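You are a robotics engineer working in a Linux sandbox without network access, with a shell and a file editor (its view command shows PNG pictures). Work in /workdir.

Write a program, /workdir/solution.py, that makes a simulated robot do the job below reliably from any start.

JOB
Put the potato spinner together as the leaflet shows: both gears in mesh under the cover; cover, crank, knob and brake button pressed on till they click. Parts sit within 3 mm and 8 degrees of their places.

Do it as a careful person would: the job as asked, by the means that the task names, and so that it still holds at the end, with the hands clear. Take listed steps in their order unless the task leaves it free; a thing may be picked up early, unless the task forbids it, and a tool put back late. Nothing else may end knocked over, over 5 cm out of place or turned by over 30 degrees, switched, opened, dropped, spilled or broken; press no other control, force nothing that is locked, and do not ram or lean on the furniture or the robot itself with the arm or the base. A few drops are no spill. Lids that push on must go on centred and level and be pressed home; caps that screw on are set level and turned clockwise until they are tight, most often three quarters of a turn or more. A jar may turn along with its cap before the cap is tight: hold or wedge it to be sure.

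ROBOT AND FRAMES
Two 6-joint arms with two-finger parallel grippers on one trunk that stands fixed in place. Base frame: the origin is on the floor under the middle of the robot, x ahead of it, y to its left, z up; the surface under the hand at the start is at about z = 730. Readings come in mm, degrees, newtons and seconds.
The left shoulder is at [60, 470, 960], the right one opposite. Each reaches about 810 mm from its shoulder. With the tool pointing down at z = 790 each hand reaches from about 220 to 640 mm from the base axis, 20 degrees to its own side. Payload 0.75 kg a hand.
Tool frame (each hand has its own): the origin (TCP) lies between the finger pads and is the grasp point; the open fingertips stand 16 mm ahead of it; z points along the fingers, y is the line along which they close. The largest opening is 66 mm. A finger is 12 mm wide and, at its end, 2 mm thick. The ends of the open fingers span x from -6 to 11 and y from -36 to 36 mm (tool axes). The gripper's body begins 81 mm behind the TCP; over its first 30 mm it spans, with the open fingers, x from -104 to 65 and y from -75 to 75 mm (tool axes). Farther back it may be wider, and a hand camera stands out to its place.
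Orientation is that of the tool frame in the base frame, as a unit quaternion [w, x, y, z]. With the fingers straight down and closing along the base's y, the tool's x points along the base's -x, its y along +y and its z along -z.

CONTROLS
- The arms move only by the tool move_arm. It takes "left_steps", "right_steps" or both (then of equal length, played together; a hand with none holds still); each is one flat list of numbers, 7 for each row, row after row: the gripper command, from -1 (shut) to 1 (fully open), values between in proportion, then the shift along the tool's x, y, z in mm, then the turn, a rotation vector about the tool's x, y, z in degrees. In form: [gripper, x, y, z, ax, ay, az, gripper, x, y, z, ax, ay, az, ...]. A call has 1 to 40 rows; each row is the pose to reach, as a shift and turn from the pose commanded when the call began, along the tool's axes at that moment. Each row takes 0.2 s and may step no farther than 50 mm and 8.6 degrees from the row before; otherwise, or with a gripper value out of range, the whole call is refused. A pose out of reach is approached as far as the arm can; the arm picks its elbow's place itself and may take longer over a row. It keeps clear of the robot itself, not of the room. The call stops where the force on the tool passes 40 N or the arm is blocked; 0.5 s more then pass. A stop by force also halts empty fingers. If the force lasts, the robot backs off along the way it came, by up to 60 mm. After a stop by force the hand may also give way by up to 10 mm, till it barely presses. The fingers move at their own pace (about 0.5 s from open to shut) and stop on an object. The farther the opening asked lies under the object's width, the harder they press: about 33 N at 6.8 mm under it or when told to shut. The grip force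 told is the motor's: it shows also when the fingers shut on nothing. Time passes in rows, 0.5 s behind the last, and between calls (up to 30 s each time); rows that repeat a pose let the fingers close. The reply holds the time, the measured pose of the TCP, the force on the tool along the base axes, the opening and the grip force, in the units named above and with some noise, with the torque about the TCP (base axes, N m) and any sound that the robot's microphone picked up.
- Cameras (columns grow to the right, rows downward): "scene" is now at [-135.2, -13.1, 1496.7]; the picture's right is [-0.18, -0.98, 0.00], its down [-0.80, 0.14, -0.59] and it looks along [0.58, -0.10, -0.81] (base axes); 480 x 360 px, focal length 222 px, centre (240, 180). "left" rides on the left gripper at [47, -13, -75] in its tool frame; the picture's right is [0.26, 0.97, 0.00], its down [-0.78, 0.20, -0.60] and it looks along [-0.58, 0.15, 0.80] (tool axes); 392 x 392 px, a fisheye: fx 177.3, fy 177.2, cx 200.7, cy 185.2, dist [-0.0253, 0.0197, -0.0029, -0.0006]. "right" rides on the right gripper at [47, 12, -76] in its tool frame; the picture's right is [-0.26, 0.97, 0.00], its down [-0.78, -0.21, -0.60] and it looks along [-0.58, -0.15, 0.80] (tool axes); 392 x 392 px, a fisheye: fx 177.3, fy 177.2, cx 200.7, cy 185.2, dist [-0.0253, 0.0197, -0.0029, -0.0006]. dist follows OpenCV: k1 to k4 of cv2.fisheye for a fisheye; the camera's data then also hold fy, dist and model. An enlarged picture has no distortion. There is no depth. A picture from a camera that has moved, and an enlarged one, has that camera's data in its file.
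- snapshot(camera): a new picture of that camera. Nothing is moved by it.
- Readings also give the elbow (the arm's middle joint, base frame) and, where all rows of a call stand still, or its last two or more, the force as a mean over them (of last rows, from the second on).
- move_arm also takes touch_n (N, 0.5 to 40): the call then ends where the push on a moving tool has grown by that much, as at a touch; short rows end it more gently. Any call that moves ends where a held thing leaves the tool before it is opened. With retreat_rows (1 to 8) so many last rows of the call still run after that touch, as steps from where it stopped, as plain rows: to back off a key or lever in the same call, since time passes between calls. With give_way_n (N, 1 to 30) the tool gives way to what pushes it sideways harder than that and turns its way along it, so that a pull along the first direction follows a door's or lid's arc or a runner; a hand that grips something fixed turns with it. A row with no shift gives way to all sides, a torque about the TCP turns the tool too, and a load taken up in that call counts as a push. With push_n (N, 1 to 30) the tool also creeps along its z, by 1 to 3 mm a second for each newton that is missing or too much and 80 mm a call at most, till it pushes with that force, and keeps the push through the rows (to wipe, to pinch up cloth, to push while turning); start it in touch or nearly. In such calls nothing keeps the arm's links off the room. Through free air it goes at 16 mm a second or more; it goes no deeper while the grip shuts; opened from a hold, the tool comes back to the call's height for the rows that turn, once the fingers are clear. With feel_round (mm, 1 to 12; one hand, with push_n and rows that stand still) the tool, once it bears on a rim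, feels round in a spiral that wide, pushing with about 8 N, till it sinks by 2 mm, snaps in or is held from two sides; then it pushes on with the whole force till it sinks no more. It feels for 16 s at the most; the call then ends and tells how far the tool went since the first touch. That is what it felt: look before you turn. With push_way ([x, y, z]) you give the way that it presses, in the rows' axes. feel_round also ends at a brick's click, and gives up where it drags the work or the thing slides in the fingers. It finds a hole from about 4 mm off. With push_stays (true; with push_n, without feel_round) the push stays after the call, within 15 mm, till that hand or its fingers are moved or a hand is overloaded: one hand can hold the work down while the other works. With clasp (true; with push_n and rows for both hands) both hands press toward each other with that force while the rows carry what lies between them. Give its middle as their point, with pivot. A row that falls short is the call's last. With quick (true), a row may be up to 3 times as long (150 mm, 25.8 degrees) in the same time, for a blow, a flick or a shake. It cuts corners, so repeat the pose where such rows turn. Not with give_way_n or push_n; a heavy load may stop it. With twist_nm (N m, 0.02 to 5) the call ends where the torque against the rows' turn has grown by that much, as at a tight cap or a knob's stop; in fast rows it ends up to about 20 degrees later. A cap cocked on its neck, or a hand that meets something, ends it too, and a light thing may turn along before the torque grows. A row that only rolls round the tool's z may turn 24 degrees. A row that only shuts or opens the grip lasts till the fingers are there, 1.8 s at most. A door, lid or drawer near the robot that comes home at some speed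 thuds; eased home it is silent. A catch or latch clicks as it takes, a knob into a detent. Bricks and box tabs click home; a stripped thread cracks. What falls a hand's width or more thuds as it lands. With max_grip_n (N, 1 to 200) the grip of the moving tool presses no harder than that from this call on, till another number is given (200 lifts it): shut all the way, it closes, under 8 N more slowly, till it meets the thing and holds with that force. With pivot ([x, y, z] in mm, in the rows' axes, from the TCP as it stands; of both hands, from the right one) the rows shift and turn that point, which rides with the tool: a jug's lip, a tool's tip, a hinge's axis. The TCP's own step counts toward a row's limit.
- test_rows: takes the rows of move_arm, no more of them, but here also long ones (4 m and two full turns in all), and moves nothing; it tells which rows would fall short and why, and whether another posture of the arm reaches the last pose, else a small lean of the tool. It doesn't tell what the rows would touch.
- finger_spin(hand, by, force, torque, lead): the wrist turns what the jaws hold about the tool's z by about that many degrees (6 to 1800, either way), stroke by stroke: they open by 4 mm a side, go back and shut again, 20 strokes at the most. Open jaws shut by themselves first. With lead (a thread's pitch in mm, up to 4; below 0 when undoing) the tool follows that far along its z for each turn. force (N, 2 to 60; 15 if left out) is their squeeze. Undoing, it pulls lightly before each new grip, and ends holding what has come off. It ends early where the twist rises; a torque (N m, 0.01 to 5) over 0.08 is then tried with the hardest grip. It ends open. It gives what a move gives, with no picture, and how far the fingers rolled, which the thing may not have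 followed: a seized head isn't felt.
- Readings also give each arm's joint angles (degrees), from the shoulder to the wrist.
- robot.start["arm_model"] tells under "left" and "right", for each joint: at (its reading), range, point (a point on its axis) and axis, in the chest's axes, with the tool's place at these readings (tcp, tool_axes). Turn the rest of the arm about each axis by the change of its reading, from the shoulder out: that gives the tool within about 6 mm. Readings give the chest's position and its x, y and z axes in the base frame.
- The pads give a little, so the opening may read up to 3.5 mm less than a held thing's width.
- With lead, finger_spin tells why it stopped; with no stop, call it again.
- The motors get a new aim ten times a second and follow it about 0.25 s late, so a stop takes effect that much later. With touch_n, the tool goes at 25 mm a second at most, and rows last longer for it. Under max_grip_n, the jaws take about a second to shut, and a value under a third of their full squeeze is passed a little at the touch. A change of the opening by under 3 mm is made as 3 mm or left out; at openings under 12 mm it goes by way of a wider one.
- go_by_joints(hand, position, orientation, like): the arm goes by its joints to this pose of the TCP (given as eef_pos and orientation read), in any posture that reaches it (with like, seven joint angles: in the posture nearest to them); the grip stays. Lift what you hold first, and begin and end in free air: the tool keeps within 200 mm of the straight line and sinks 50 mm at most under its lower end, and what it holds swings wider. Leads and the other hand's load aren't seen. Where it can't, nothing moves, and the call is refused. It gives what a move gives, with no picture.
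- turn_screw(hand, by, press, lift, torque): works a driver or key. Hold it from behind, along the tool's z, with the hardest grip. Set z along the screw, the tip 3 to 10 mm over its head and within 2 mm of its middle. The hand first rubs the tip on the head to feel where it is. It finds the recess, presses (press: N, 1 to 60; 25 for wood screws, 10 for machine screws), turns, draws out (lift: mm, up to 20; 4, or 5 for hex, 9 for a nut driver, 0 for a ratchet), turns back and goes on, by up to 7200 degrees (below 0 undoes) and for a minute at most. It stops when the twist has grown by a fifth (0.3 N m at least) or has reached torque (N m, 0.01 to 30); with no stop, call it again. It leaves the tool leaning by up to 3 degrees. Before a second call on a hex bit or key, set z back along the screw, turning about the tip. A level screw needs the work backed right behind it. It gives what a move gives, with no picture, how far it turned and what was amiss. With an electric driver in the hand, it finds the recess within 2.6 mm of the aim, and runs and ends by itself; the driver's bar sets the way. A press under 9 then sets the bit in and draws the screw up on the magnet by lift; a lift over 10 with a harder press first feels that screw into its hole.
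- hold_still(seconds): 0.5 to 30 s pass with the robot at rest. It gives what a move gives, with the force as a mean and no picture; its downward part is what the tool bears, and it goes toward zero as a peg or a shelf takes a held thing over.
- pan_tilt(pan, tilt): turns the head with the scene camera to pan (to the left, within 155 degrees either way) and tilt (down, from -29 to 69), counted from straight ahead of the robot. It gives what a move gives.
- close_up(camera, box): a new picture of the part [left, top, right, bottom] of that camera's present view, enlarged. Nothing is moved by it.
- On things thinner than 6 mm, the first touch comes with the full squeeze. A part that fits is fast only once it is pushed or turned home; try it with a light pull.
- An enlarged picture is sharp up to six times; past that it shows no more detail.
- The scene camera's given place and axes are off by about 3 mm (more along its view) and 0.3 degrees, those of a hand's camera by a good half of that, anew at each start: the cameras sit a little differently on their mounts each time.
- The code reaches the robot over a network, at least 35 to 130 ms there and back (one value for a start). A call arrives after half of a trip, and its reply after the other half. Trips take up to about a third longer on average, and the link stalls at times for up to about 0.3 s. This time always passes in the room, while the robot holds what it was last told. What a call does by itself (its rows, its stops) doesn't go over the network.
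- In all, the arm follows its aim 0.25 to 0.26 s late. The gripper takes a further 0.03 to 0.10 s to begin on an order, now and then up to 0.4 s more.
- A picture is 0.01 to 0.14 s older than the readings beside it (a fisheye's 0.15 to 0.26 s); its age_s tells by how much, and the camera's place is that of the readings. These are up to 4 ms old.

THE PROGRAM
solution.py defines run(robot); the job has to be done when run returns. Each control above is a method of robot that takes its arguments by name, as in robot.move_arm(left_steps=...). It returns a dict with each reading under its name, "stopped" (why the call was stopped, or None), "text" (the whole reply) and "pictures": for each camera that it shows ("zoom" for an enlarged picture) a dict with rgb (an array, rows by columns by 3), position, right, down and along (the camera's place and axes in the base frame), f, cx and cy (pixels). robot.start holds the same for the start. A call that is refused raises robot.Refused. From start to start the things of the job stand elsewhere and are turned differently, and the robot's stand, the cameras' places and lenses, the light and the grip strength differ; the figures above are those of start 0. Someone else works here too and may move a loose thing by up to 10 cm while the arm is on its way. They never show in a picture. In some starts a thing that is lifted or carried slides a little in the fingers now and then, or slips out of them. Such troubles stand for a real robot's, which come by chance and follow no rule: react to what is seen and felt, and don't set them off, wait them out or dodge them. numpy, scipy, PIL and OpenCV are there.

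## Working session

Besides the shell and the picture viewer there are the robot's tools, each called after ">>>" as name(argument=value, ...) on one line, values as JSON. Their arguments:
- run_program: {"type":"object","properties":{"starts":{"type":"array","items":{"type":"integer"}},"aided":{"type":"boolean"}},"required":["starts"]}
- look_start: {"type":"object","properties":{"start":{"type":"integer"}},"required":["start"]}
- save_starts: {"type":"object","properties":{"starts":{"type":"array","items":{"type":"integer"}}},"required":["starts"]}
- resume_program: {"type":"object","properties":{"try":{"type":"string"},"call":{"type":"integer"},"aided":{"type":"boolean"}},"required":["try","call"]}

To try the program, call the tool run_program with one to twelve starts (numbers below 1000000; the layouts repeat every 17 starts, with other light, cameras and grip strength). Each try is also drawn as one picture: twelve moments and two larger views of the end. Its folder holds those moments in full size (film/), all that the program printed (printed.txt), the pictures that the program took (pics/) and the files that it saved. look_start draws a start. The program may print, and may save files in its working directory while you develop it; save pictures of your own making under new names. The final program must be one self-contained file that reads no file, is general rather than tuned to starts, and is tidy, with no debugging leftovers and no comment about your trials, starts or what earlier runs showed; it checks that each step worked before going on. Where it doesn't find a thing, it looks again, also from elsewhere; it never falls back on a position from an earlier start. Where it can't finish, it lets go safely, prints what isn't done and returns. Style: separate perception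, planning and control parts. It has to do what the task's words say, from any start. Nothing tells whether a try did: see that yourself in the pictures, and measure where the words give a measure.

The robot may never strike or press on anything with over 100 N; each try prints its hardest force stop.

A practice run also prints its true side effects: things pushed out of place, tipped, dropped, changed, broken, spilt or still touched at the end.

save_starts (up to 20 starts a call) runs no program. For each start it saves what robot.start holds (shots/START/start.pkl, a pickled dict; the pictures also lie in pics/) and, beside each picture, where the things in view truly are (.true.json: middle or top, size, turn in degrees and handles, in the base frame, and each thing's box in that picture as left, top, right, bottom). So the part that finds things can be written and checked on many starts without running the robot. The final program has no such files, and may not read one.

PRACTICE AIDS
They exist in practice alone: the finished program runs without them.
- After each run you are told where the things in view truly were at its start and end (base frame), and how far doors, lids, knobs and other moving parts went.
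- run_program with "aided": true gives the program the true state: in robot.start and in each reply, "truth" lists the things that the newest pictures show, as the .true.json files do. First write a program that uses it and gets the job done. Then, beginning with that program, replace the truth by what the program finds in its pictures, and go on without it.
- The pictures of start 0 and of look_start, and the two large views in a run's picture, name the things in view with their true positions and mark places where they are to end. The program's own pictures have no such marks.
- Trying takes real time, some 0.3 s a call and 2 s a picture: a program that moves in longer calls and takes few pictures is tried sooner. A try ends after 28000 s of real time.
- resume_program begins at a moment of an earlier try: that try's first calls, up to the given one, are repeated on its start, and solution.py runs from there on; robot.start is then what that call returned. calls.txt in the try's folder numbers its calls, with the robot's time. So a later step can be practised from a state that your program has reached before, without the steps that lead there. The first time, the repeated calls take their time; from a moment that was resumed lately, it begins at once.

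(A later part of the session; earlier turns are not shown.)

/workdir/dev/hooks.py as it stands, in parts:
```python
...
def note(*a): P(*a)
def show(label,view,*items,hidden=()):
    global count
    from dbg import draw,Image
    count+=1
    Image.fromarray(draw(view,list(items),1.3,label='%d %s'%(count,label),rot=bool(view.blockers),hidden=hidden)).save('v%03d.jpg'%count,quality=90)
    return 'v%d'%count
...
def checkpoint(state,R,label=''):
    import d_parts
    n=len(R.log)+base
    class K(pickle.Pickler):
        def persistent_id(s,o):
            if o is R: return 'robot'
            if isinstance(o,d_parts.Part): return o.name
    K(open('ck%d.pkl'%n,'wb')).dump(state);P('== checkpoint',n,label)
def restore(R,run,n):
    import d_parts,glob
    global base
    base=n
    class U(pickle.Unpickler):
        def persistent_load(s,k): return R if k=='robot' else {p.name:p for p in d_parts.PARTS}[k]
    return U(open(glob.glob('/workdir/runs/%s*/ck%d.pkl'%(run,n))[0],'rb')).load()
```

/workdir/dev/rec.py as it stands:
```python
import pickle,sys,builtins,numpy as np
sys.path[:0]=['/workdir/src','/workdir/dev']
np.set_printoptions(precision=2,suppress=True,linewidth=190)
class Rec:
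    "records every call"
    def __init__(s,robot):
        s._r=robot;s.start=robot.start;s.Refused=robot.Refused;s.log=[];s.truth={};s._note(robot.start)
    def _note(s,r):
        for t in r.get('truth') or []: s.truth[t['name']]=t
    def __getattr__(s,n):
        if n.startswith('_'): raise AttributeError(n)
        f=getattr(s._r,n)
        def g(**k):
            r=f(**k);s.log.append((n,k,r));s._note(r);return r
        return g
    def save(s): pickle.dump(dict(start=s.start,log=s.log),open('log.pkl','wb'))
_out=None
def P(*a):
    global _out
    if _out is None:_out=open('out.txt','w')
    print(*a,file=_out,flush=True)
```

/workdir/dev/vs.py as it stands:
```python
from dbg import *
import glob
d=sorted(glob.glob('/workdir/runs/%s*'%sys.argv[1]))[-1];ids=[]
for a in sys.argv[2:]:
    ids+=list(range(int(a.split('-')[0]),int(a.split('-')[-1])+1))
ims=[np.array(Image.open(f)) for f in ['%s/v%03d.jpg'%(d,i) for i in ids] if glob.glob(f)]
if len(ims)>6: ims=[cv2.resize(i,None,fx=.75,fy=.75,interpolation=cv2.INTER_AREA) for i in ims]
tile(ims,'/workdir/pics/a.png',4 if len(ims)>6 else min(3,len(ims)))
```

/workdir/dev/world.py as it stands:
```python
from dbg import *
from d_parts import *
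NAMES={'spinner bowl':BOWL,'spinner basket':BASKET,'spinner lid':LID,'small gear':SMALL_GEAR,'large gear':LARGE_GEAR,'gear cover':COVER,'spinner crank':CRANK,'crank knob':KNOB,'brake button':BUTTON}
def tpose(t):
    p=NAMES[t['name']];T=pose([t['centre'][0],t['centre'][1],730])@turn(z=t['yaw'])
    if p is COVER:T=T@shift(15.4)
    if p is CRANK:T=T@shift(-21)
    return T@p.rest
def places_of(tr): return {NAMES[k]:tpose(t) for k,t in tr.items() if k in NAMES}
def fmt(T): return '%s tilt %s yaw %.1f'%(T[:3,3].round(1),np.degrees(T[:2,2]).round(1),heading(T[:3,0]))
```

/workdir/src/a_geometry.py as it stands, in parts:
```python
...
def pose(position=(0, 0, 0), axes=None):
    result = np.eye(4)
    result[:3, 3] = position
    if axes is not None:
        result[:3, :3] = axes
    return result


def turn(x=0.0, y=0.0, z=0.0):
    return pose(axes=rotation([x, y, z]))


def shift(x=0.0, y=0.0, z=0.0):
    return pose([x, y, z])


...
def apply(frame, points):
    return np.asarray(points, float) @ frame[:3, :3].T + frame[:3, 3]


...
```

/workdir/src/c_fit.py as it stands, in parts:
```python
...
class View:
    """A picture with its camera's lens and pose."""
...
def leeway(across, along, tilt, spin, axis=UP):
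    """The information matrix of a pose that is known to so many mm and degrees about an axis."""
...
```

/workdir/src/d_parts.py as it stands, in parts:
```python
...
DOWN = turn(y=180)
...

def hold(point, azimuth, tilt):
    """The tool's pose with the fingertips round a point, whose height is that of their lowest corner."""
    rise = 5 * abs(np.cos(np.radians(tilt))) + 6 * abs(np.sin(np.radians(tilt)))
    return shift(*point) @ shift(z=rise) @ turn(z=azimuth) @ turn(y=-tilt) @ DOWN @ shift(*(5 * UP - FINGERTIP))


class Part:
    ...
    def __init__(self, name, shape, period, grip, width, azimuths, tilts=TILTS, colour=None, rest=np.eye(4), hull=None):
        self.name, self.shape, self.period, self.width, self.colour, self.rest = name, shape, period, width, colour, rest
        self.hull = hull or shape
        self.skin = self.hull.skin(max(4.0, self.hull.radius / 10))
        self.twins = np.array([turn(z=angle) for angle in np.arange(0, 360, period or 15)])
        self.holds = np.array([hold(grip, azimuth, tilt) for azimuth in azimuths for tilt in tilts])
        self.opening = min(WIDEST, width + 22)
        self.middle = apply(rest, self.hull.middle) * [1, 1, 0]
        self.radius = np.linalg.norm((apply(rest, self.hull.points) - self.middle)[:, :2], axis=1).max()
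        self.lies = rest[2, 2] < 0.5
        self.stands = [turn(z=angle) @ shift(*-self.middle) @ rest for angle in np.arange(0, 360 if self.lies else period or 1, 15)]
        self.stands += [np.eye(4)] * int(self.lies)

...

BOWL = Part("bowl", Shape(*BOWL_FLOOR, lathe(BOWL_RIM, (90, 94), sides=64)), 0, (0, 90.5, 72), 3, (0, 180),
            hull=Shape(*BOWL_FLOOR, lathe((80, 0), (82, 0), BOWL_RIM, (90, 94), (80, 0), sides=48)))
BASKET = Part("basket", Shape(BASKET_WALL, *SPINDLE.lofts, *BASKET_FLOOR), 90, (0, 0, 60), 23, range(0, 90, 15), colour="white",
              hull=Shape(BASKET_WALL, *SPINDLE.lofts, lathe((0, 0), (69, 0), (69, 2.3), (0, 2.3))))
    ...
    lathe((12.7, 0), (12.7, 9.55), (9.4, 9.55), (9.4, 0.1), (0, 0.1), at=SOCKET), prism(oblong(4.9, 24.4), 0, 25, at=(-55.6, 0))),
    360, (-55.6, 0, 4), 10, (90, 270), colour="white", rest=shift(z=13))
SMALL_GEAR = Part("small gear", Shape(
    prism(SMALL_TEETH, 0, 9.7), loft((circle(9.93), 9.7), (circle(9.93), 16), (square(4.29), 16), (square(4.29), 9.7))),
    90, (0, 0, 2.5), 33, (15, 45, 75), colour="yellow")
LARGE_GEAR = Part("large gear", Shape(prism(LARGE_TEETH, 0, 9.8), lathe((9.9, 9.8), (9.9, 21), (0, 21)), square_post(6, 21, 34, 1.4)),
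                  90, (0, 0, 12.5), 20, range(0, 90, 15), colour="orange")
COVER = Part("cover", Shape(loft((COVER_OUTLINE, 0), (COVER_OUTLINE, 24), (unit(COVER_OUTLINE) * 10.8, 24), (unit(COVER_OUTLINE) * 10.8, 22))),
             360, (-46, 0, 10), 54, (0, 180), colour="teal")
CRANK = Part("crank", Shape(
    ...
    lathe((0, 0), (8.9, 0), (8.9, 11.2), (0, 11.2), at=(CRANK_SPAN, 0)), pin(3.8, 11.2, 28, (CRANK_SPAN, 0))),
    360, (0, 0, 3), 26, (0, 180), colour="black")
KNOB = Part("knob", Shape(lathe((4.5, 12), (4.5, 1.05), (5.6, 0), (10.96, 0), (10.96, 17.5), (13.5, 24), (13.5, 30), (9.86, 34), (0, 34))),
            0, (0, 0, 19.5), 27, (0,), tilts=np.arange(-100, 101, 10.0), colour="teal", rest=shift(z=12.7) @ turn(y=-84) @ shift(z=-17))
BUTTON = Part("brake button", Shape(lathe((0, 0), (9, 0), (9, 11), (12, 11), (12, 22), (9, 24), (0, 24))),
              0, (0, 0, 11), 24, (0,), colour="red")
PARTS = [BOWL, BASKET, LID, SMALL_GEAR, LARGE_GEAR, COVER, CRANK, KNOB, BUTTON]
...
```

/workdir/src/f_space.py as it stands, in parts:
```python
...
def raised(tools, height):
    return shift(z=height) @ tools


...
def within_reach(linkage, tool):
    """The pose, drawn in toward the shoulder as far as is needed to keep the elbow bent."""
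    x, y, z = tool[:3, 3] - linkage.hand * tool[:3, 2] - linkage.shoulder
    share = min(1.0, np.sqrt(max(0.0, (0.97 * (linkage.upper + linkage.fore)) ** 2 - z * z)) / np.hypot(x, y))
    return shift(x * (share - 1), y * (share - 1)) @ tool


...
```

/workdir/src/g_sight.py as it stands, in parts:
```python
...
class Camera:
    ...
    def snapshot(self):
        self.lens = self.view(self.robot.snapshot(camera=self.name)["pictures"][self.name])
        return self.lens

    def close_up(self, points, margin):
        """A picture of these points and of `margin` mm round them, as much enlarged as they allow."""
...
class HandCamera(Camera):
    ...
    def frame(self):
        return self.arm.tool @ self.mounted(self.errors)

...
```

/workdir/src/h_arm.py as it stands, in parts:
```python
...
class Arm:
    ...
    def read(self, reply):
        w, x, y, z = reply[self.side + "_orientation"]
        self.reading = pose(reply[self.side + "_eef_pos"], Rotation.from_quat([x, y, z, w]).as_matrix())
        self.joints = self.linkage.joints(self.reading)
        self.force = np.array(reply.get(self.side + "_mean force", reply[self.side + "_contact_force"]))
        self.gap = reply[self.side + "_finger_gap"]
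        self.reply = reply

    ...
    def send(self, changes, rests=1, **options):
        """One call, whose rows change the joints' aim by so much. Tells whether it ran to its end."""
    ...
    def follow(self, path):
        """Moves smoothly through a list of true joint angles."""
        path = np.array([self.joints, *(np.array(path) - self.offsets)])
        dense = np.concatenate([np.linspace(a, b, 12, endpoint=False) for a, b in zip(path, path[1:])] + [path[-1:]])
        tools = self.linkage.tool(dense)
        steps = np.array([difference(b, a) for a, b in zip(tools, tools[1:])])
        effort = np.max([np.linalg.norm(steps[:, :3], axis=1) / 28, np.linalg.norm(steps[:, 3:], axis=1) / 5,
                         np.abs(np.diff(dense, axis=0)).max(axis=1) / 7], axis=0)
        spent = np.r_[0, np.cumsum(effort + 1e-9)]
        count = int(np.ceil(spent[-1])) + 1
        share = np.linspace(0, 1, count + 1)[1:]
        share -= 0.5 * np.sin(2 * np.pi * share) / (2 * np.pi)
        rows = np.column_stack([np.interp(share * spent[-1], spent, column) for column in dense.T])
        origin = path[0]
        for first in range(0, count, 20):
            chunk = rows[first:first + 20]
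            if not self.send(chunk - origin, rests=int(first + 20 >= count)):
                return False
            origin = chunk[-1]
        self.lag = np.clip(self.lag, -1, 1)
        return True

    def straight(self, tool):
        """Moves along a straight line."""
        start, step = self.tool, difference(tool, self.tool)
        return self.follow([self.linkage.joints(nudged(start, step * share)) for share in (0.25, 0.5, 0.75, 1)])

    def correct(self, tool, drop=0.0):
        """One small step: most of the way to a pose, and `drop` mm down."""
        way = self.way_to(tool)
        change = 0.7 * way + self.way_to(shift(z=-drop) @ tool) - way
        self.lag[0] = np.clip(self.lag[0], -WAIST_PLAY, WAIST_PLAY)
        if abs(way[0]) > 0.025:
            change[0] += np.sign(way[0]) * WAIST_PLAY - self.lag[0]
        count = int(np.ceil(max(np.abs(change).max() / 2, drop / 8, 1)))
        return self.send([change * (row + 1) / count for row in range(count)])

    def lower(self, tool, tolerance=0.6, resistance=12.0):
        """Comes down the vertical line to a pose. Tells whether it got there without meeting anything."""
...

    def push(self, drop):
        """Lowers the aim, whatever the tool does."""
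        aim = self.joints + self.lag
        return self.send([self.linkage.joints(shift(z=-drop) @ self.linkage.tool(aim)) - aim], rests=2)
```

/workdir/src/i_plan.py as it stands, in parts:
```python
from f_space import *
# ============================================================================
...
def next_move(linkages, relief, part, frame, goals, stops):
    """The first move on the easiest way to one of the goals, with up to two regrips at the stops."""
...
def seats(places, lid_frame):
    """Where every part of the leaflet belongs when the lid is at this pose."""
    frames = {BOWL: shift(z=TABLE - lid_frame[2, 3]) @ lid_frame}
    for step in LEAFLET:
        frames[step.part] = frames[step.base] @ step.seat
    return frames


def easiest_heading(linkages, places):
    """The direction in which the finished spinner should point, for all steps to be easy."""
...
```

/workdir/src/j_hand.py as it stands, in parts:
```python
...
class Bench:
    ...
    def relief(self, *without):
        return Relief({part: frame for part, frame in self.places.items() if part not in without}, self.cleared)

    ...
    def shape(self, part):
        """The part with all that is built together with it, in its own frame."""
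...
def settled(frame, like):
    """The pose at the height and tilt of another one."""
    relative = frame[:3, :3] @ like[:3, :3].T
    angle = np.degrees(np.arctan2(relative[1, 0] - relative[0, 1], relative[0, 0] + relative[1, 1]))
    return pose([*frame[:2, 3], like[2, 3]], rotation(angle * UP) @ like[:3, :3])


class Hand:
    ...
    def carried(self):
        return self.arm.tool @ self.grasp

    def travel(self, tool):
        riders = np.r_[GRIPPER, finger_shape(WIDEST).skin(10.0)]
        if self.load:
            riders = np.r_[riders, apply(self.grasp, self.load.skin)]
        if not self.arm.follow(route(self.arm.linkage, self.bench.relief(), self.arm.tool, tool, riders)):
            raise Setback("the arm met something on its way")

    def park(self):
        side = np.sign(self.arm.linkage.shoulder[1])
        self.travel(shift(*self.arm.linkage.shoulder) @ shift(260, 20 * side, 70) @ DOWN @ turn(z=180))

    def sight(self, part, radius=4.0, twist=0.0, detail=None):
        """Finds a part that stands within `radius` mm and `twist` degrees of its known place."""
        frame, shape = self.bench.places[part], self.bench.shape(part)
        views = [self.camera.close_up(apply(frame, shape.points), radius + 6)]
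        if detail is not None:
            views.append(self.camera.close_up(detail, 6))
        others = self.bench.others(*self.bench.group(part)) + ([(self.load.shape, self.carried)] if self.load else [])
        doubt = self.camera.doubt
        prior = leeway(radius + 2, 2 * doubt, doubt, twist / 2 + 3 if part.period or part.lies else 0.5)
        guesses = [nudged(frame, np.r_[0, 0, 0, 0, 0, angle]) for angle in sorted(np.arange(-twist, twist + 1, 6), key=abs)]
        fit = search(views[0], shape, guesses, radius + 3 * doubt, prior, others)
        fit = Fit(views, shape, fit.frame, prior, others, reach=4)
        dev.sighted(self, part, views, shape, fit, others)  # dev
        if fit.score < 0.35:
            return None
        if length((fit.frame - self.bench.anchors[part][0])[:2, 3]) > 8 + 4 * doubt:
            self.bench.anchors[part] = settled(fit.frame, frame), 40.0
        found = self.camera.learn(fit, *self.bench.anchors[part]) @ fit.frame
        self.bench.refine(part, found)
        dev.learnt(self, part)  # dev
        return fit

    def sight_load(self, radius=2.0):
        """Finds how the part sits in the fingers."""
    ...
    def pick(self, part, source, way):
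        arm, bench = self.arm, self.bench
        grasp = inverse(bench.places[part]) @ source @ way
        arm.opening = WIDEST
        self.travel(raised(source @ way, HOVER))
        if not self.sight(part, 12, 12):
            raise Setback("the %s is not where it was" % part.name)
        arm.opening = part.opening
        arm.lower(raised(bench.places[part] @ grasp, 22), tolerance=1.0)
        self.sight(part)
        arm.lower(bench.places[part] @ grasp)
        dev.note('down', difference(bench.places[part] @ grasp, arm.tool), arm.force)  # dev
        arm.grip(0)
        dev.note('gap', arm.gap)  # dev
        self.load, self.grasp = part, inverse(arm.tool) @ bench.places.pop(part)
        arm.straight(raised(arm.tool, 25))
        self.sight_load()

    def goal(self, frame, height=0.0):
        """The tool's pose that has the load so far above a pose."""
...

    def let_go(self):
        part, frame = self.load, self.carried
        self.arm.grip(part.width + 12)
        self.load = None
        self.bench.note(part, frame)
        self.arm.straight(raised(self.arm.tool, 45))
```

```bash
cd /workdir && cat runs/013_start0/out.txt; cd dev; python vs.py 013 1-12
```

```text
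bowl [490.  43. 730.] tilt [0. 0.] yaw -91.0
basket [523. 249. 730.] tilt [0. 0.] yaw 83.0
lid [ 472. -266.  743.] tilt [0. 0.] yaw -7.0
small gear [261.  -9. 730.] tilt [0. 0.] yaw 25.0
large gear [300.  86. 730.] tilt [0. 0.] yaw -168.0
cover [279.2 237.6 730. ] tilt [0. 0.] yaw 146.0
crank [321.2 -30.2 730. ] tilt [0. 0.] yaw 74.0
knob [ 288.3 -209.5  740.9] tilt [ 29.3 -48.8] yaw 121.0
brake button [ 309. -133.  730.] tilt [0. 0.] yaw -158.0
8 r sight lid v1 score 0.80 n 175 [ 475.2 -271.1  739.3] tilt [-2.   2.5] yaw -2.9 d [ 0.2 -3.1 -3.7 -2.5 -1.9  4. ]
      -> [ 472.3 -267.4  742.9] tilt [-0.4  0.3] yaw -6.2 err [-1.2 -0.2 -0.4  2.9  1.   0.7 -0.2 -0.1 -0.2 -0.   0.   0. ]
10 r sight lid v2 score 0.79 n 253 [ 470.3 -269.2  743.8] tilt [-0.1  0.8] yaw -6.2 d [-2.  -1.8  0.9 -0.5  0.3  0. ]
      -> [ 471.8 -267.3  743.2] tilt [-0.1  0.2] yaw -6.6 err [-1.5 -0.2 -0.3  3.3  0.6  0.6  0.6  0.9 -0.4 -0.1  0.1 -0. ]
13 r sight lid v3 score 0.80 n 254 [ 472.3 -266.9  743.3] tilt [-0.1 -0.4] yaw -6.8 d [ 0.5  0.4  0.   0.6  0.  -0.3]
      -> [ 472.1 -267.2  743.2] tilt [-0.1 -0.2] yaw -6.7 err [-1.4 -0.1 -0.4  3.2  0.7  0.6  0.6  0.9 -0.4 -0.1  0.1 -0. ]
15 r sight crank v4 score 0.71 n 337 [325.9 -32.4 730.1] tilt [-0.   0.4] yaw 74.0 d [ 1.7 -0.2  0.1 -0.4 -0.  -0. ]
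      -> [325.2 -31.9 730.1] tilt [0.1 0.2] yaw 73.7 err [-1.4 -0.2 -0.3  3.2  0.6  1.   0.7  0.9 -0.4 -0.1  0.1 -0. ]
17 r sight knob v5 score 0.81 n 221 [ 289.2 -210.   742.2] tilt [ 29. -49.] yaw 122.3 d [-2.1  1.5  1.3 -0.  -0.2 -0.4]
      -> [ 289.6 -210.3  741.8] tilt [ 28.9 -49.1] yaw 122.4 err [-1.5 -0.2 -0.2  3.2  0.5  1.   0.6  0.8  0.2 -0.1  0.1 -0. ]
19 r sight bowl v6 score 0.72 n 253 [493.   40.3 731.9] tilt [0.6 1.1] yaw -85.0 d [-0.  -0.7  1.9 -1.   0.7  6. ]
      -> [493.2  41.1 731.7] tilt [0.6 0.8] yaw -85.3 err [-1.4 -0.1 -0.2  3.2  0.3  1.4  1.1  0.8 -0.4 -0.1  0.   0. ]
26 l sight large gear v7 score 0.76 n 727 [302.4  80.4 728.1] tilt [-2.5 -0. ] yaw -170.4 d [-0.6 -3.6 -1.9  0.1 -2.5 -2.4]
      -> [299.9  85.  730. ] tilt [-0.1  0. ] yaw -167.7 err [ 1.5 -0.  -0.2 -2.3  1.4 -0.  -0.2  0.2 -0.2  0.   0.  -0. ]
28 l sight large gear v8 score 0.78 n 772 [299.9  85.2 730.1] tilt [-0.1  0.2] yaw -167.7 d [-0.   0.2  0.1 -0.2 -0.   0. ]
      -> [299.7  85.4 730. ] tilt [-0.   0.1] yaw -167.5 err [ 1.4  0.  -0.2 -2.3  1.5 -0.3 -0.1  0.4 -0.1  0.   0.  -0. ]
31 l sight cover v9 score 0.79 n 281 [278.3 237.7 728.7] tilt [-0. -1.] yaw 146.8 d [-3.9  2.1 -1.3  1.  -0.   0.8]
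      -> [280.5 235.6 729.2] tilt [-0.  -0.6] yaw 147.5 err [ 1.6  0.2 -0.6 -2.4  1.4 -0.8 -0.4  0.5 -0.6  0.1  0.1 -0. ]
33 l sight cover v10 score 0.76 n 304 [281.  234.3 730. ] tilt [ 0.7 -0. ] yaw 147.4 d [ 0.5 -1.3  0.8 -0.6  0.7 -0. ]
      -> [280.8 234.4 730. ] tilt [0.5 0. ] yaw 147.2 err [ 1.6  0.2 -0.5 -2.3  1.3 -0.6  0.1  0.3 -0.6  0.1  0.1 -0. ]
35 l sight basket v11 score 0.74 n 856 [523.5 252.9 732.7] tilt [-0.2 -0.1] yaw 84.0 d [-2.5  5.9  2.7  0.1 -0.2  1. ]
      -> [523.  251.1 731.9] tilt [-0.1 -0.1] yaw 83.9 err [ 1.4  0.4 -0.6 -2.4  1.2 -0.6  0.1  0.4 -1.2  0.1  0.1 -0. ]
37 l sight bowl v12 score 0.71 n 271 [491.7  43.9 731.4] tilt [0.  0.1] yaw -85.3 d [-1.6  2.8 -0.3  0.7 -0.5  0. ]
      -> [491.4  43.6 730.9] tilt [0. 0.] yaw -85.5 err [ 1.4  0.5 -0.8 -2.4  1.3 -0.4  0.1  0.3 -1.5  0.1  0.1 -0. ]
39 l sight small gear v13 score 0.77 n 639 [260.5 -11.9 730.3] tilt [ 0.1 -0.2] yaw 25.7 d [-3.5 -0.9  0.3  0.2  0.1  0.7]
      -> [261.3 -11.8 730.2] tilt [ 0.1 -0.2] yaw 25.8 err [ 1.4  0.6 -0.8 -2.4  1.2 -0.4  0.2  0.3 -1.5  0.1  0.1 -0. ]
== checkpoint 42 
```

View /workdir/pics/a.png

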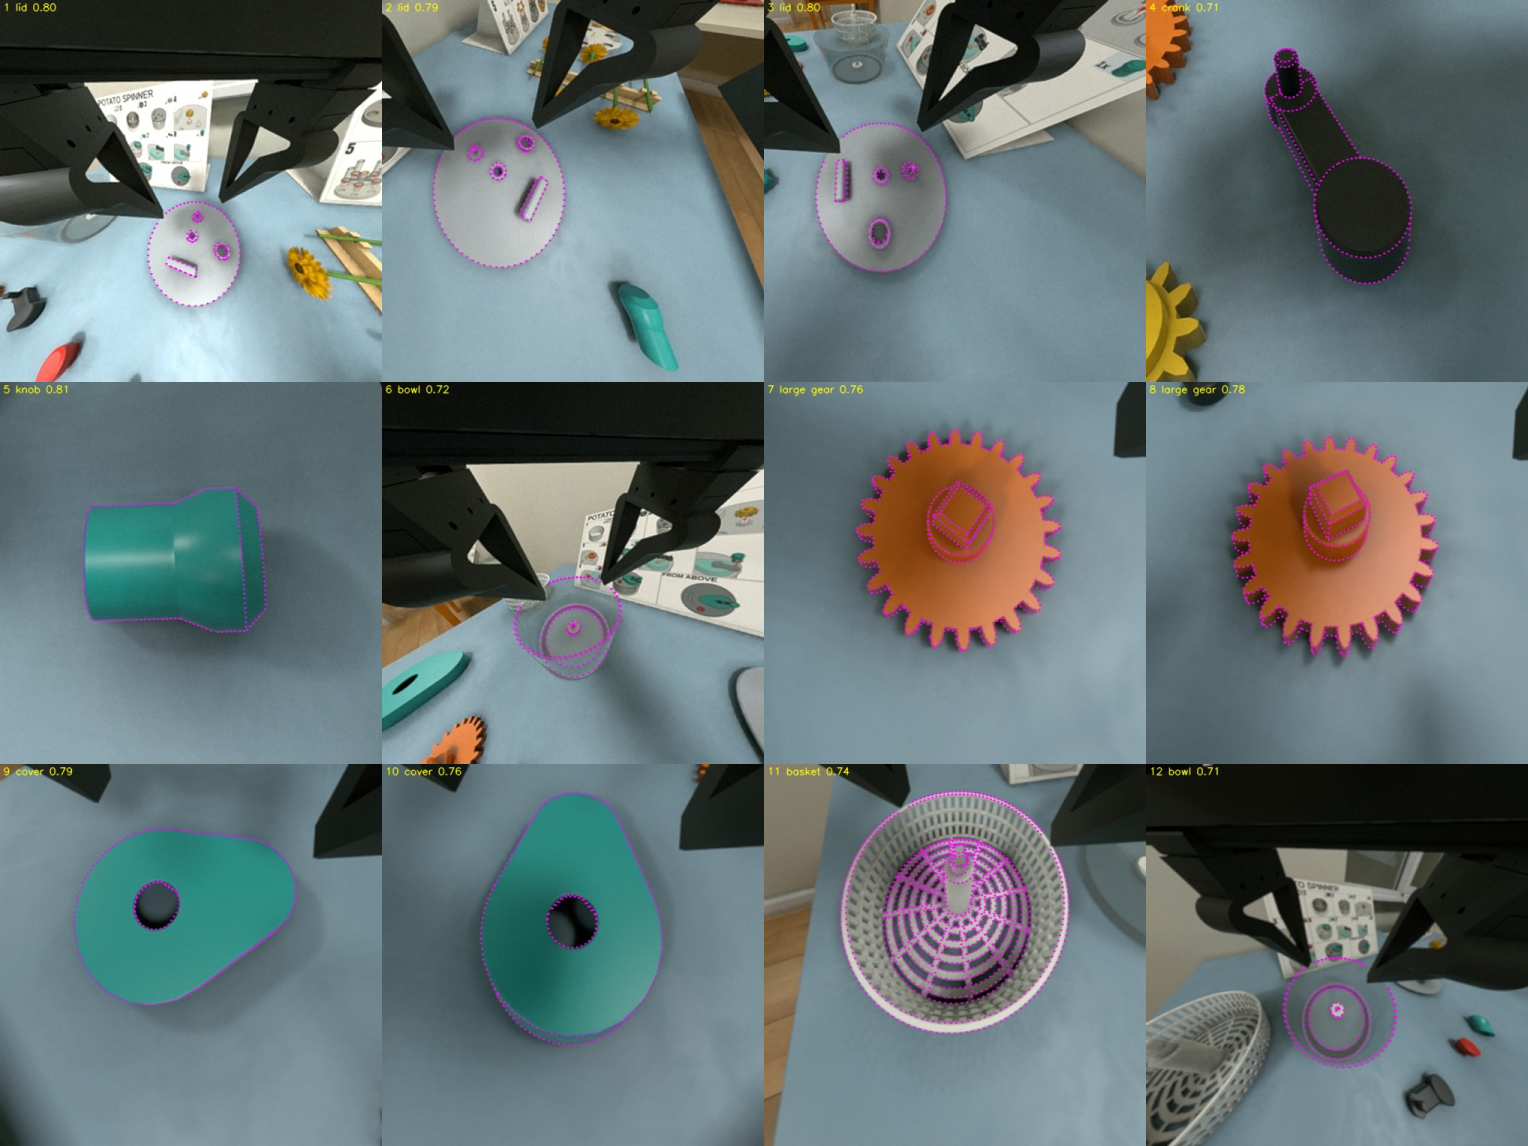

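```bash
cd /workdir && python - <<'E'
s=open('/workdir/src/d_parts.py').read()
s=s.replace('''def hold(point, azimuth, tilt):
    """The tool's pose with the fingertips round a point, whose height is that of their lowest corner."""''','''def hold(azimuth, tilt):
    """The tool's pose with the fingertips round the z axis and their lowest corner at z = 0."""''')
s=s.replace("return shift(*point) @ shift(z=rise)","return shift(z=rise)")
s=s.replace("hold(grip, azimuth, tilt) for","grip @ hold(azimuth, tilt) for")
s=s.replace("0, (0, 90.5, 72), 3,","0, shift(0, 88.6, 72) @ turn(x=-6), 3,").replace("90, (0, 0, 60), 23","90, shift(z=60), 23").replace("360, (-55.6, 0, 4), 10","360, shift(-55.6, 0, 4), 10")
s=s.replace("90, (0, 0, 2.5), 33","90, shift(z=2.5), 33").replace("90, (0, 0, 12.5), 20","90, shift(z=12.5), 20").replace("360, (-46, 0, 10), 54","360, shift(-46, 0, 10), 54")
s=s.replace("360, (0, 0, 3), 26","360, shift(z=3), 26").replace("0, (0, 0, 19.5), 27","0, shift(z=19.5), 27").replace("0, (0, 0, 11), 24","0, shift(z=11), 24")
open('/workdir/src/d_parts.py','w').write(s)
E
cat >> dev/hooks.py <<'E'
def scene(R,points,margin,label='scene',items=()):
    from g_sight import Camera,View
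    import pickle
    c=Camera.__new__(Camera);c.robot=R;c.name='scene';c.lens=View(pickle.load(open('/workdir/shots/0/start.pkl','rb'))['pictures']['scene'])
    if not hasattr(scene,'lens'): scene.lens=c.snapshot()
    c.lens=scene.lens
    return show(label,c.close_up(np.array(points),margin),*items)
def truth(R,*names):
    for n in names:
        t=R.truth.get(n)
        if t:P('   truth',n,t['centre'],'yaw',t['yaw'],'tilt',t['tilt'],t['foot_top_z'])
E
cat > solution.py <<'E'
import sys; sys.path.insert(0,'/workdir/dev')
from rec import *
from j_hand import *
from world import *
def run(robot):
    R=Rec(robot);B,H=dev.restore(R,'013',42);L={s:h.arm.linkage for s,h in H.items()};dev.verbose=True
    for p in PARTS:B.places[p]=settled(B.places[p],B.anchors[p][0])
    try:
        m=next_move(L,B.relief(BOWL),BOWL,B.places[BOWL],[shift(465,0,730)],[]);P(m.side,m.cost,fmt(m.source@m.hold))
        h=H[m.side];h.pick(BOWL,m.source,m.hold)
        P(dev.scene(R,[h.carried[:3,3]+[0,0,45]],120));dev.truth(R,'spinner bowl')
        h.travel(h.goal(m.goal,25));h.sight_load()
        h.arm.lower(h.goal(m.goal,-4),resistance=7);P(fmt(h.carried))
        h.let_go();h.park()
        P(dev.scene(R,[B.places[BOWL][:3,3]+[0,0,45]],120));dev.truth(R,'spinner bowl')
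        dev.checkpoint((B,H),R)
    finally: R.save()
E
```

```text
(no output)
```

>>> resume_program(try="runs/013_start0", call=42, aided=true)

```text
start 0: the program ran to its end; ended at 171 s after 46 calls; force stops 0; side effects: none; picture: runs/014_start0/film.png
truly, at the start (base frame, mm): spinner bowl middle [490.0, 43.0, 777.0], turned -91.0 degrees; spinner basket middle [523.0, 249.0, 782.0], turned 83.0 degrees; spinner lid middle [472.0, -266.0, 749.0], turned -7.0 degrees; small gear middle [261.0, -9.0, 738.0], turned 25.0 degrees; large gear middle [300.0, 86.0, 747.0], turned -168.0 degrees; gear cover middle [292.0, 229.0, 742.0], turned 146.0 degrees; spinner crank middle [327.0, -10.0, 744.0], turned 74.0 degrees; crank knob middle [297.0, -224.0, 743.0], turned 121.0 degrees; brake button middle [309.0, -133.0, 742.0], turned -158.0 degrees; yellow silk gerbera middle [335.0, -512.0, 759.0], turned 106.0 degrees
truly, at the end (base frame, mm): spinner bowl middle [464.0, -1.0, 777.0], turned -7.0 degrees; spinner basket middle [523.0, 249.0, 782.0], turned 83.0 degrees; spinner lid middle [472.0, -266.0, 749.0], turned -7.0 degrees; small gear middle [261.0, -9.0, 738.0], turned 25.0 degrees; large gear middle [300.0, 86.0, 747.0], turned -168.0 degrees; gear cover middle [292.0, 229.0, 742.0], turned 146.0 degrees; spinner crank middle [327.0, -10.0, 744.0], turned 74.0 degrees; crank knob middle [297.0, -224.0, 743.0], turned 121.0 degrees; brake button middle [309.0, -133.0, 742.0], turned -158.0 degrees; yellow silk gerbera middle [335.0, -512.0, 759.0], turned 106.0 degrees; yellow silk gerbera middle [445.0, -512.0, 759.0], turned 106.0 degrees; wooden flower rest middle [390.0, -542.0, 746.0], turned -90.0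 degrees; yellow silk gerbera middle [280.0, -572.0, 759.0], turned -74.0 degrees; yellow silk gerbera middle [390.0, -572.0, 759.0], turned -74.0 degrees; yellow silk gerbera middle [500.0, -572.0, 759.0], turned -74.0 degrees; marble foot middle [400.0, -785.0, 745.0], turned 0.0 degrees
```

```bash
cd /workdir && cat runs/014_start0/out.txt; head -50 runs/014_start0/calls.txt | tail -12; cd dev; python vs.py 014 1-6
```

```text
left 0.09183673469387926 [485.9 133.7 817.9] tilt [ 0.5 -6. ] yaw -175.5
    43 l [464.  322.7 976.5] F [-7.  3. -1.] gap 65.9 lag [-0.3  0.2 -0.6  0.6 -0.1  0.2]
    44 l [486.1 137.1 881. ] F [-9.  6.  1.] gap 65.9 lag [-0.4 -0.   0.2  0.1 -0.5  0.1]
45 l sight bowl v1 score 0.56 n 440 [493.   44.5 730.1] tilt [-0.3  0.1] yaw -73.5 d [ 1.5  0.9  0.1 -0.1 -0.3 12. ]
      -> [492.5  44.2 730.2] tilt [-0.2  0.1] yaw -73.8 err [ 1.5  0.6 -0.9 -2.5  1.3 -0.1  0.1  0.1 -1.3  0.   0.1 -0. ]
    46 l [475.6 132.1 869.9] F [10. -7. -1.] gap 25.2 lag [-0.2 -1.8  1.2  0.2 -0.6 -0.3]
    47 l [469.9 131.8 870.3] F [10. -7. -2.] gap 25.2 lag [-0.1 -1.6  0.9  0.1 -0.5 -0.2]
    48 l [470.1 131.2 863.6] F [ 6. -5.  0.] gap 25.2 lag [-0.3 -1.1  1.1  0.1 -0.7 -0.6]
    49 l [468.3 130.3 857.8] F [ 3. -3.  1.] gap 25.2 lag [-0.1 -0.5  0.8  0.1 -0.4 -0.3]
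    50 l [468.3 130.9 853.7] F [-3.  3.  1.] gap 25.2 lag [ 0.2 -0.   0.4  0.1 -0.1  0. ]
    51 l [467.3 131.1 848.2] F [-5.  3.  1.] gap 25.2 lag [ 0.3  0.   0.3  0.2 -0.2  0.2]
    52 l [466.9 131.5 844.8] F [-5.  3.  2.] gap 25.2 lag [ 0.2  0.   0.3  0.3 -0.5 -0.1]
    53 l [467.6 132.  842. ] F [-4.  4.  1.] gap 25.2 lag [ 0.2 -0.1  0.4  0.3 -0.7 -0.2]
    54 l [469.6 132.  841. ] F [-3.  4.  2.] gap 25.2 lag [ 0.2 -0.   0.5 -0.  -0.6 -0.2]
    55 l [470.3 130.6 841.1] F [ 0. -0.  2.] gap 25.2 lag [ 0.1 -0.1  0.6  0.1 -0.2 -0.3]
    56 l [469.1 131.2 840.3] F [-0. -0.  2.] gap 25.2 lag [-0.2 -0.2  0.6  0.1 -0.1 -0.3]
57 l sight bowl v2 score 0.66 n 377 [493.   43.6 729.3] tilt [-0.2  0.2] yaw -73.8 d [ 0.5 -0.6 -0.9 -0.  -0.  -0. ]
      -> [493.   43.9 729.4] tilt [-0.2  0.1] yaw -73.6 err [ 1.5  0.5 -0.8 -2.5  1.3 -0.3  0.   0.1 -1.3 -0.   0.1 -0. ]
    58 l [467.6 132.  832.3] F [-3.  3.  2.] gap 25.2 lag [-0.2  0.   0.5  0.2 -0.5 -0.3]
    59 l [467.8 131.8 825.9] F [-3.  4.  2.] gap 25.2 lag [-0.2 -0.1  0.8  0.1 -1.  -0.1]
    60 l [470.5 129.8 824.4] F [-1.  0.  3.] gap 25.2 lag [-0.2 -0.1  1.1  0.2 -0.8 -0.1]
    61 l [469.3 130.2 823.3] F [ 2. -2.  3.] gap 25.2 lag [-0.2 -0.1  0.8  0.2 -0.2 -0.1]
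    62 l [469.  131.5 821. ] F [-2.  3.  2.] gap 25.2 lag [ 0.1 -0.1  0.8  0.2 -0.4 -0.2]
    63 l [468.6 131.9 818.9] F [-2.  2.  2.] gap 25.2 lag [-0.2 -0.1  1.   0.  -0.7 -0.1]
    64 l [468.2 131.1 817.4] F [-2.  1.  2.] gap 25.2 lag [-0.1 -0.2  1.1 -0.1 -0.9  0.1]
down [ 0.45  0.04 -0.41 -0.24 -0.12 -0.04] [-1.6  1.1  2. ]
    65 l [469.6 129.  817.5] F [ 1. -0.  2.] gap 2.9 lag [-0.1 -0.2  1.1  0.3 -0.3  0.3]
gap 2.9
    66 l [463.1 135.  822.8] F [ 5. -3. -6.] gap 2.9 lag [-0.1 -1.8  0.2 -0.  -0.2  0.2]
67 l held bowl v3 score 0.67 n 363 [478.3  50.1 733.2] tilt [ 0.8 -1.9] yaw -73.9 d [-4.9 -2.5  1.8  0.3 -0.9 -0. ]
v4
   truth spinner bowl [476.0, 48.0, 780.0] yaw -96.0 tilt 2 [728.0, 831.0]
    70 l [380.7 -14.3 875.1] F [-5. 12. -3.] gap 2.9 lag [-0.2 -0.4  1.3 -0.2 -1.2 -0.2]
    71 l [381.8 -17.6 857.9] F [ 1. -1. -0.] gap 2.9 lag [-0.3 -0.1  1.5 -0.2 -0.9 -0.2]
72 l held bowl v5 score 0.66 n 358 [469.5  -4.6 769.8] tilt [-0.   1.9] yaw 14.8 d [-1.9  0.3 -2.7 -0.7  0.9 -0. ]
    73 l [376.4 -16.4 837.7] F [-4.  7. -1.] gap 2.9 lag [-0.  -0.1  0.5 -0.2 -0.7 -0.3]
    74 l [376.6 -16.9 829.2] F [-2.  5. -1.] gap 2.9 lag [-0.   0.2  0.2 -0.  -0.4 -0.3]
    75 l [375.4 -14.6 819.6] F [-7. 12. -3.] gap 2.9 lag [ 0.  -0.4  0.8  0.1 -1.4 -0.2]
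    76 l [377.6 -16.7 817.4] F [ 3. -6. -3.] gap 2.9 lag [ 0.  -0.6  0.7 -0.1 -0.7 -0.2]
    77 l [377.5 -16.8 817.3] F [ 0. -1. -2.] gap 2.9 lag [ 0.2 -0.5  0.9 -0.1 -1.  -0.2]
    78 l [377.9 -16.9 816.3] F [ 3. -6.  2.] gap 2.9 lag [ 0.2 -0.5  1.  -0.1 -0.9 -0.2]
    79 l [377.5 -16.4 816.2] F [-5.  9. -2.] gap 2.9 lag [ 0.2 -0.1  0.5 -0.2 -0.6 -0.3]
    80 l [377.1 -16.2 816.4] F [-5.  9.  2.] gap 2.9 lag [ 0.2  0.3  0.3 -0.3 -0.6 -0.2]
    81 l [377.1 -16.2 816.3] F [-4.  8.  4.] gap 2.9 lag [ 0.2  0.6  0.  -0.3 -0.5 -0.1]
    82 l [377.1 -16.5 816.4] F [-2.  3.  6.] gap 2.9 lag [ 0.2  0.4  0.8 -0.3 -1.3  0. ]
    83 l [377.1 -16.6 816.3] F [-2.  1.  8.] gap 2.9 lag [ 0.2  0.4  1.2 -0.3 -1.8  0.2]
[464.6   0.1 728.6] tilt [ 0.1 -0.1] yaw 15.3
    84 l [378.2 -17.9 813. ] F [-2.  3.  3.] gap 14.8 lag [ 0.2  0.   1.3 -0.3 -1.1  0.3]
    85 l [376.4 -13.9 839.1] F [-1. -1. -4.] gap 14.8 lag [ 0.2 -1.6  0.8 -0.3 -0.9 -0.1]
    86 l [ 368.8  452.6 1036.6] F [ 6. -1.  1.] gap 14.8 lag [-0.6  0.1  0.5  1.2 -0.1 -1.2]
    87 l [ 319.5  489.8 1033.2] F [6. 1. 2.] gap 14.8 lag [-1.3  0.3  0.2  1.6 -0.  -2. ]
v6
   truth spinner bowl [464.0, -1.0, 777.0] yaw -7.0 tilt 0 [730.0, 824.0]
== checkpoint 88 
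39 100.1 s close_up
40 104.9 s move_arm
41 109.5 s move_arm
42 112.2 s move_arm
43 117.1 s move_arm
44 121.2 s move_arm
45 121.3 s close_up
46 123.4 s move_arm
47 124.5 s move_arm
48 125.7 s move_arm
49 126.8 s move_arm
50 127.8 s move_arm
```

View /workdir/pics/a.png

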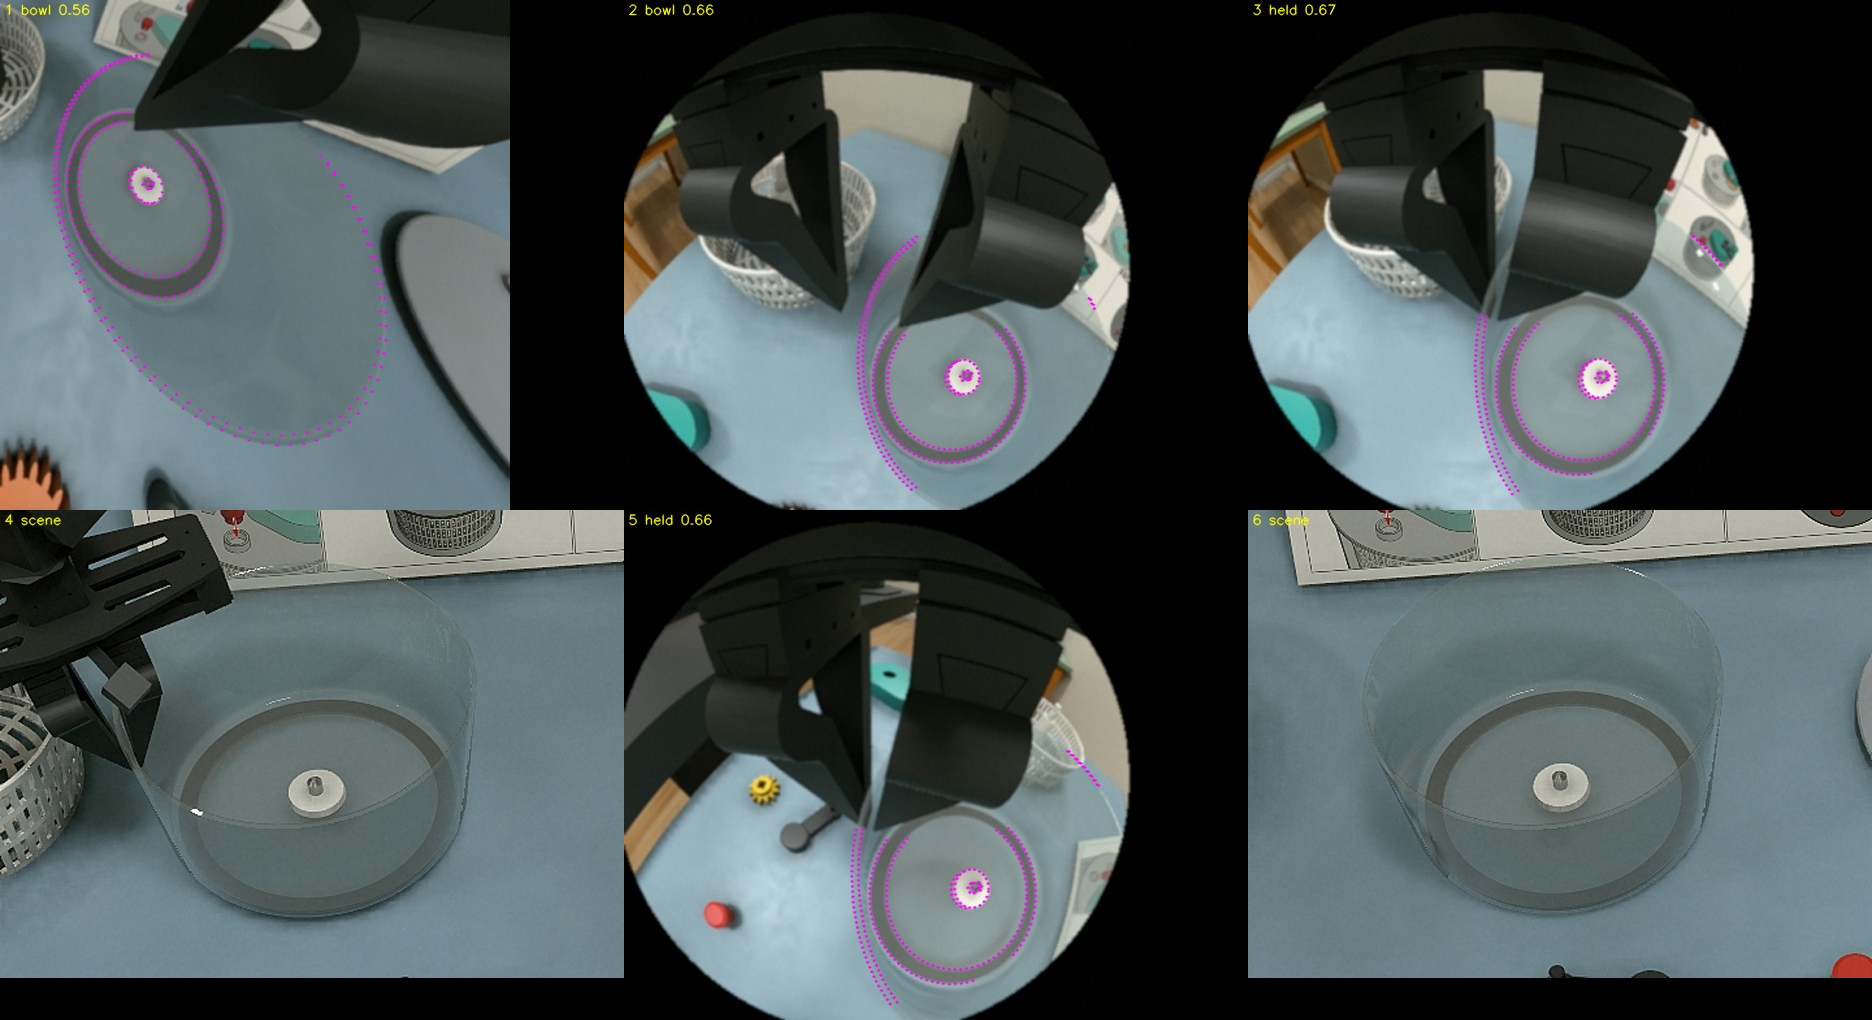

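```bash
cd /workdir && python - <<'E'
s=open('/workdir/src/h_arm.py').read()
s=s.replace("self.lag = np.clip(self.lag, -1, 1)","self.lag = np.clip(self.lag, -2.5, 2.5)")
s=s.replace('''    def push(self, drop):''','''    def rise(self, height):
        """Goes straight up. The shoulder sticks the longest, so its aim leads until it gives."""
        start, joints = self.tool, self.joints
        for lead in (0.9, 0.4, 0.4, 0.4, 0.4, 0.4, 0.4, 0.4):
            if self.joints[1] < joints[1] - 0.1:
                break
            self.send([np.array([0, -lead, 0, 0, 0, 0])], rests=0)
        done = 0.0
        while done < height:
            step = min(5 + done, height - done)
            self.correct(within_reach(self.linkage, raised(start, done)), -step)
            done += step

    def push(self, drop):''').replace("from d_parts import *","from f_space import *").replace("drop / 8, 1","abs(drop) / 8, 1")
open('/workdir/src/h_arm.py','w').write(s)
s=open('/workdir/src/j_hand.py').read()
s=s.replace("arm.straight(raised(arm.tool, 25))","arm.rise(20)").replace("self.arm.straight(raised(self.arm.tool, 45))","self.arm.rise(35)")
s=s.replace('''        doubt = self.camera.doubt
        prior = leeway(radius + 2, 2 * doubt, doubt, twist / 2 + 3 if part.period or part.lies else 0.5)
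''','''        doubt, round_ = self.camera.doubt, not part.period and frame[2, 2] > 0.5
        twist = 0 if round_ else twist
        prior = leeway(radius + 2, 2 * doubt, doubt, 0.1 if round_ else twist / 2 + 3)
''')
open('/workdir/src/j_hand.py','w').write(s)
E
cat >> dev/hooks.py <<'E'
def underside(h,o,tilts=(65,)):
    from world import shift,turn,DOWN,np,apply,raised if False else shift
E
python - <<'E'
s=open('/workdir/dev/hooks.py').read()
s=s[:s.index('def underside')]+'''def underside(h,o,rolls=(0,)):
    from world import shift,turn,DOWN,apply,fmt
    global verbose
    v=verbose;verbose=False
    sg=1 if h.arm.side=='left' else -1;r=h.load.shape.radius
    for roll in rolls:
        T=shift(400,(70+r)*sg,1010)@turn(z=-48*sg)@turn(y=-62)@DOWN@turn(z=roll)
        h.travel(T)
        if roll==rolls[0]:
            o.arm.opening=66;o.travel(shift(400,-70*sg,880)@turn(z=60*sg)@turn(y=-48)@DOWN)
        view=o.camera.close_up(apply(h.carried,h.load.shape.points),12)
        P('underside',show('under',view),fmt(h.carried))
        pickle.dump((view,h.carried),open('under_%s_%d.pkl'%(h.load.name,roll),'wb'))
    o.park();verbose=v
'''
open('/workdir/dev/hooks.py','w').write(s)
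E
cat > solution.py <<'E'
import sys; sys.path.insert(0,'/workdir/dev')
from rec import *
from j_hand import *
from world import *
def run(robot):
    R=Rec(robot);B,H=dev.restore(R,'014',88);L={s:h.arm.linkage for s,h in H.items()};dev.verbose=True
    B.note(BOWL,settled(B.places[BOWL],shift(z=730)))
    try:
        hd=easiest_heading(L,B.places);P('heading',hd);S=seats(B.places,shift(*B.places[BOWL][:3,3])@turn(z=hd))
        p=BASKET
        m=next_move(L,B.relief(p),p,B.places[p],[S[p]],[]);P(m.side,m.cost,fmt(m.source@m.hold),fmt(m.goal@m.hold))
        h=H[m.side];o=H['right'];h.pick(p,m.source,m.hold)
        dev.underside(h,o)
        h.travel(h.goal(m.goal,130));h.sight_load();h.sight(BOWL)
        goal=lambda:pose(B.places[BOWL][:3,3]*[1,1,0]+[0,0,739],m.goal[:3,:3])
        h.arm.lower(h.goal(goal(),100),1.5);h.sight(BOWL);h.sight_load()
        dev.checkpoint((B,H,m),R)
        h.arm.lower(h.goal(goal(),15));h.sight_load();P(dev.scene(R,[h.carried[:3,3]+[0,0,45]],120))
        h.arm.lower(h.goal(goal(),-8),resistance=7);P(fmt(h.carried));h.sight_load()
        h.let_go();B.built.append(p);h.sight(p);h.park()
        P(dev.scene(R,[B.places[BOWL][:3,3]+[0,0,45]],120));dev.truth(R,'spinner bowl','spinner basket')
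        dev.checkpoint((B,H),R)
    finally: R.save()
E
```

```text
(no output)
```

>>> resume_program(try="runs/014_start0", call=88, aided=true)

```text
start 0: the program ran to its end; ended at 284 s after 79 calls; force stops 0; side effects: none; picture: runs/015_start0/film.png
truly, at the start (base frame, mm): spinner bowl middle [490.0, 43.0, 777.0], turned -91.0 degrees; spinner basket middle [523.0, 249.0, 782.0], turned 83.0 degrees; spinner lid middle [472.0, -266.0, 749.0], turned -7.0 degrees; small gear middle [261.0, -9.0, 738.0], turned 25.0 degrees; large gear middle [300.0, 86.0, 747.0], turned -168.0 degrees; gear cover middle [292.0, 229.0, 742.0], turned 146.0 degrees; spinner crank middle [327.0, -10.0, 744.0], turned 74.0 degrees; crank knob middle [297.0, -224.0, 743.0], turned 121.0 degrees; brake button middle [309.0, -133.0, 742.0], turned -158.0 degrees; yellow silk gerbera middle [335.0, -512.0, 759.0], turned 106.0 degrees
truly, at the end (base frame, mm): spinner bowl middle [464.0, -1.0, 777.0], turned -7.0 degrees; spinner basket middle [464.0, -1.0, 793.0], turned -51.0 degrees; spinner lid middle [472.0, -266.0, 749.0], turned -7.0 degrees; small gear middle [261.0, -9.0, 738.0], turned 25.0 degrees; large gear middle [300.0, 86.0, 747.0], turned -168.0 degrees; gear cover middle [292.0, 229.0, 742.0], turned 146.0 degrees; spinner crank middle [327.0, -10.0, 744.0], turned 74.0 degrees; crank knob middle [297.0, -224.0, 743.0], turned 121.0 degrees; brake button middle [309.0, -133.0, 742.0], turned -158.0 degrees; yellow silk gerbera middle [335.0, -512.0, 759.0], turned 106.0 degrees; yellow silk gerbera middle [445.0, -512.0, 759.0], turned 106.0 degrees; wooden flower rest middle [390.0, -542.0, 746.0], turned -90.0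 degrees; yellow silk gerbera middle [280.0, -572.0, 759.0], turned -74.0 degrees; yellow silk gerbera middle [390.0, -572.0, 759.0], turned -74.0 degrees; yellow silk gerbera middle [500.0, -572.0, 759.0], turned -74.0 degrees; marble foot middle [400.0, -785.0, 745.0], turned 0.0 degrees
```

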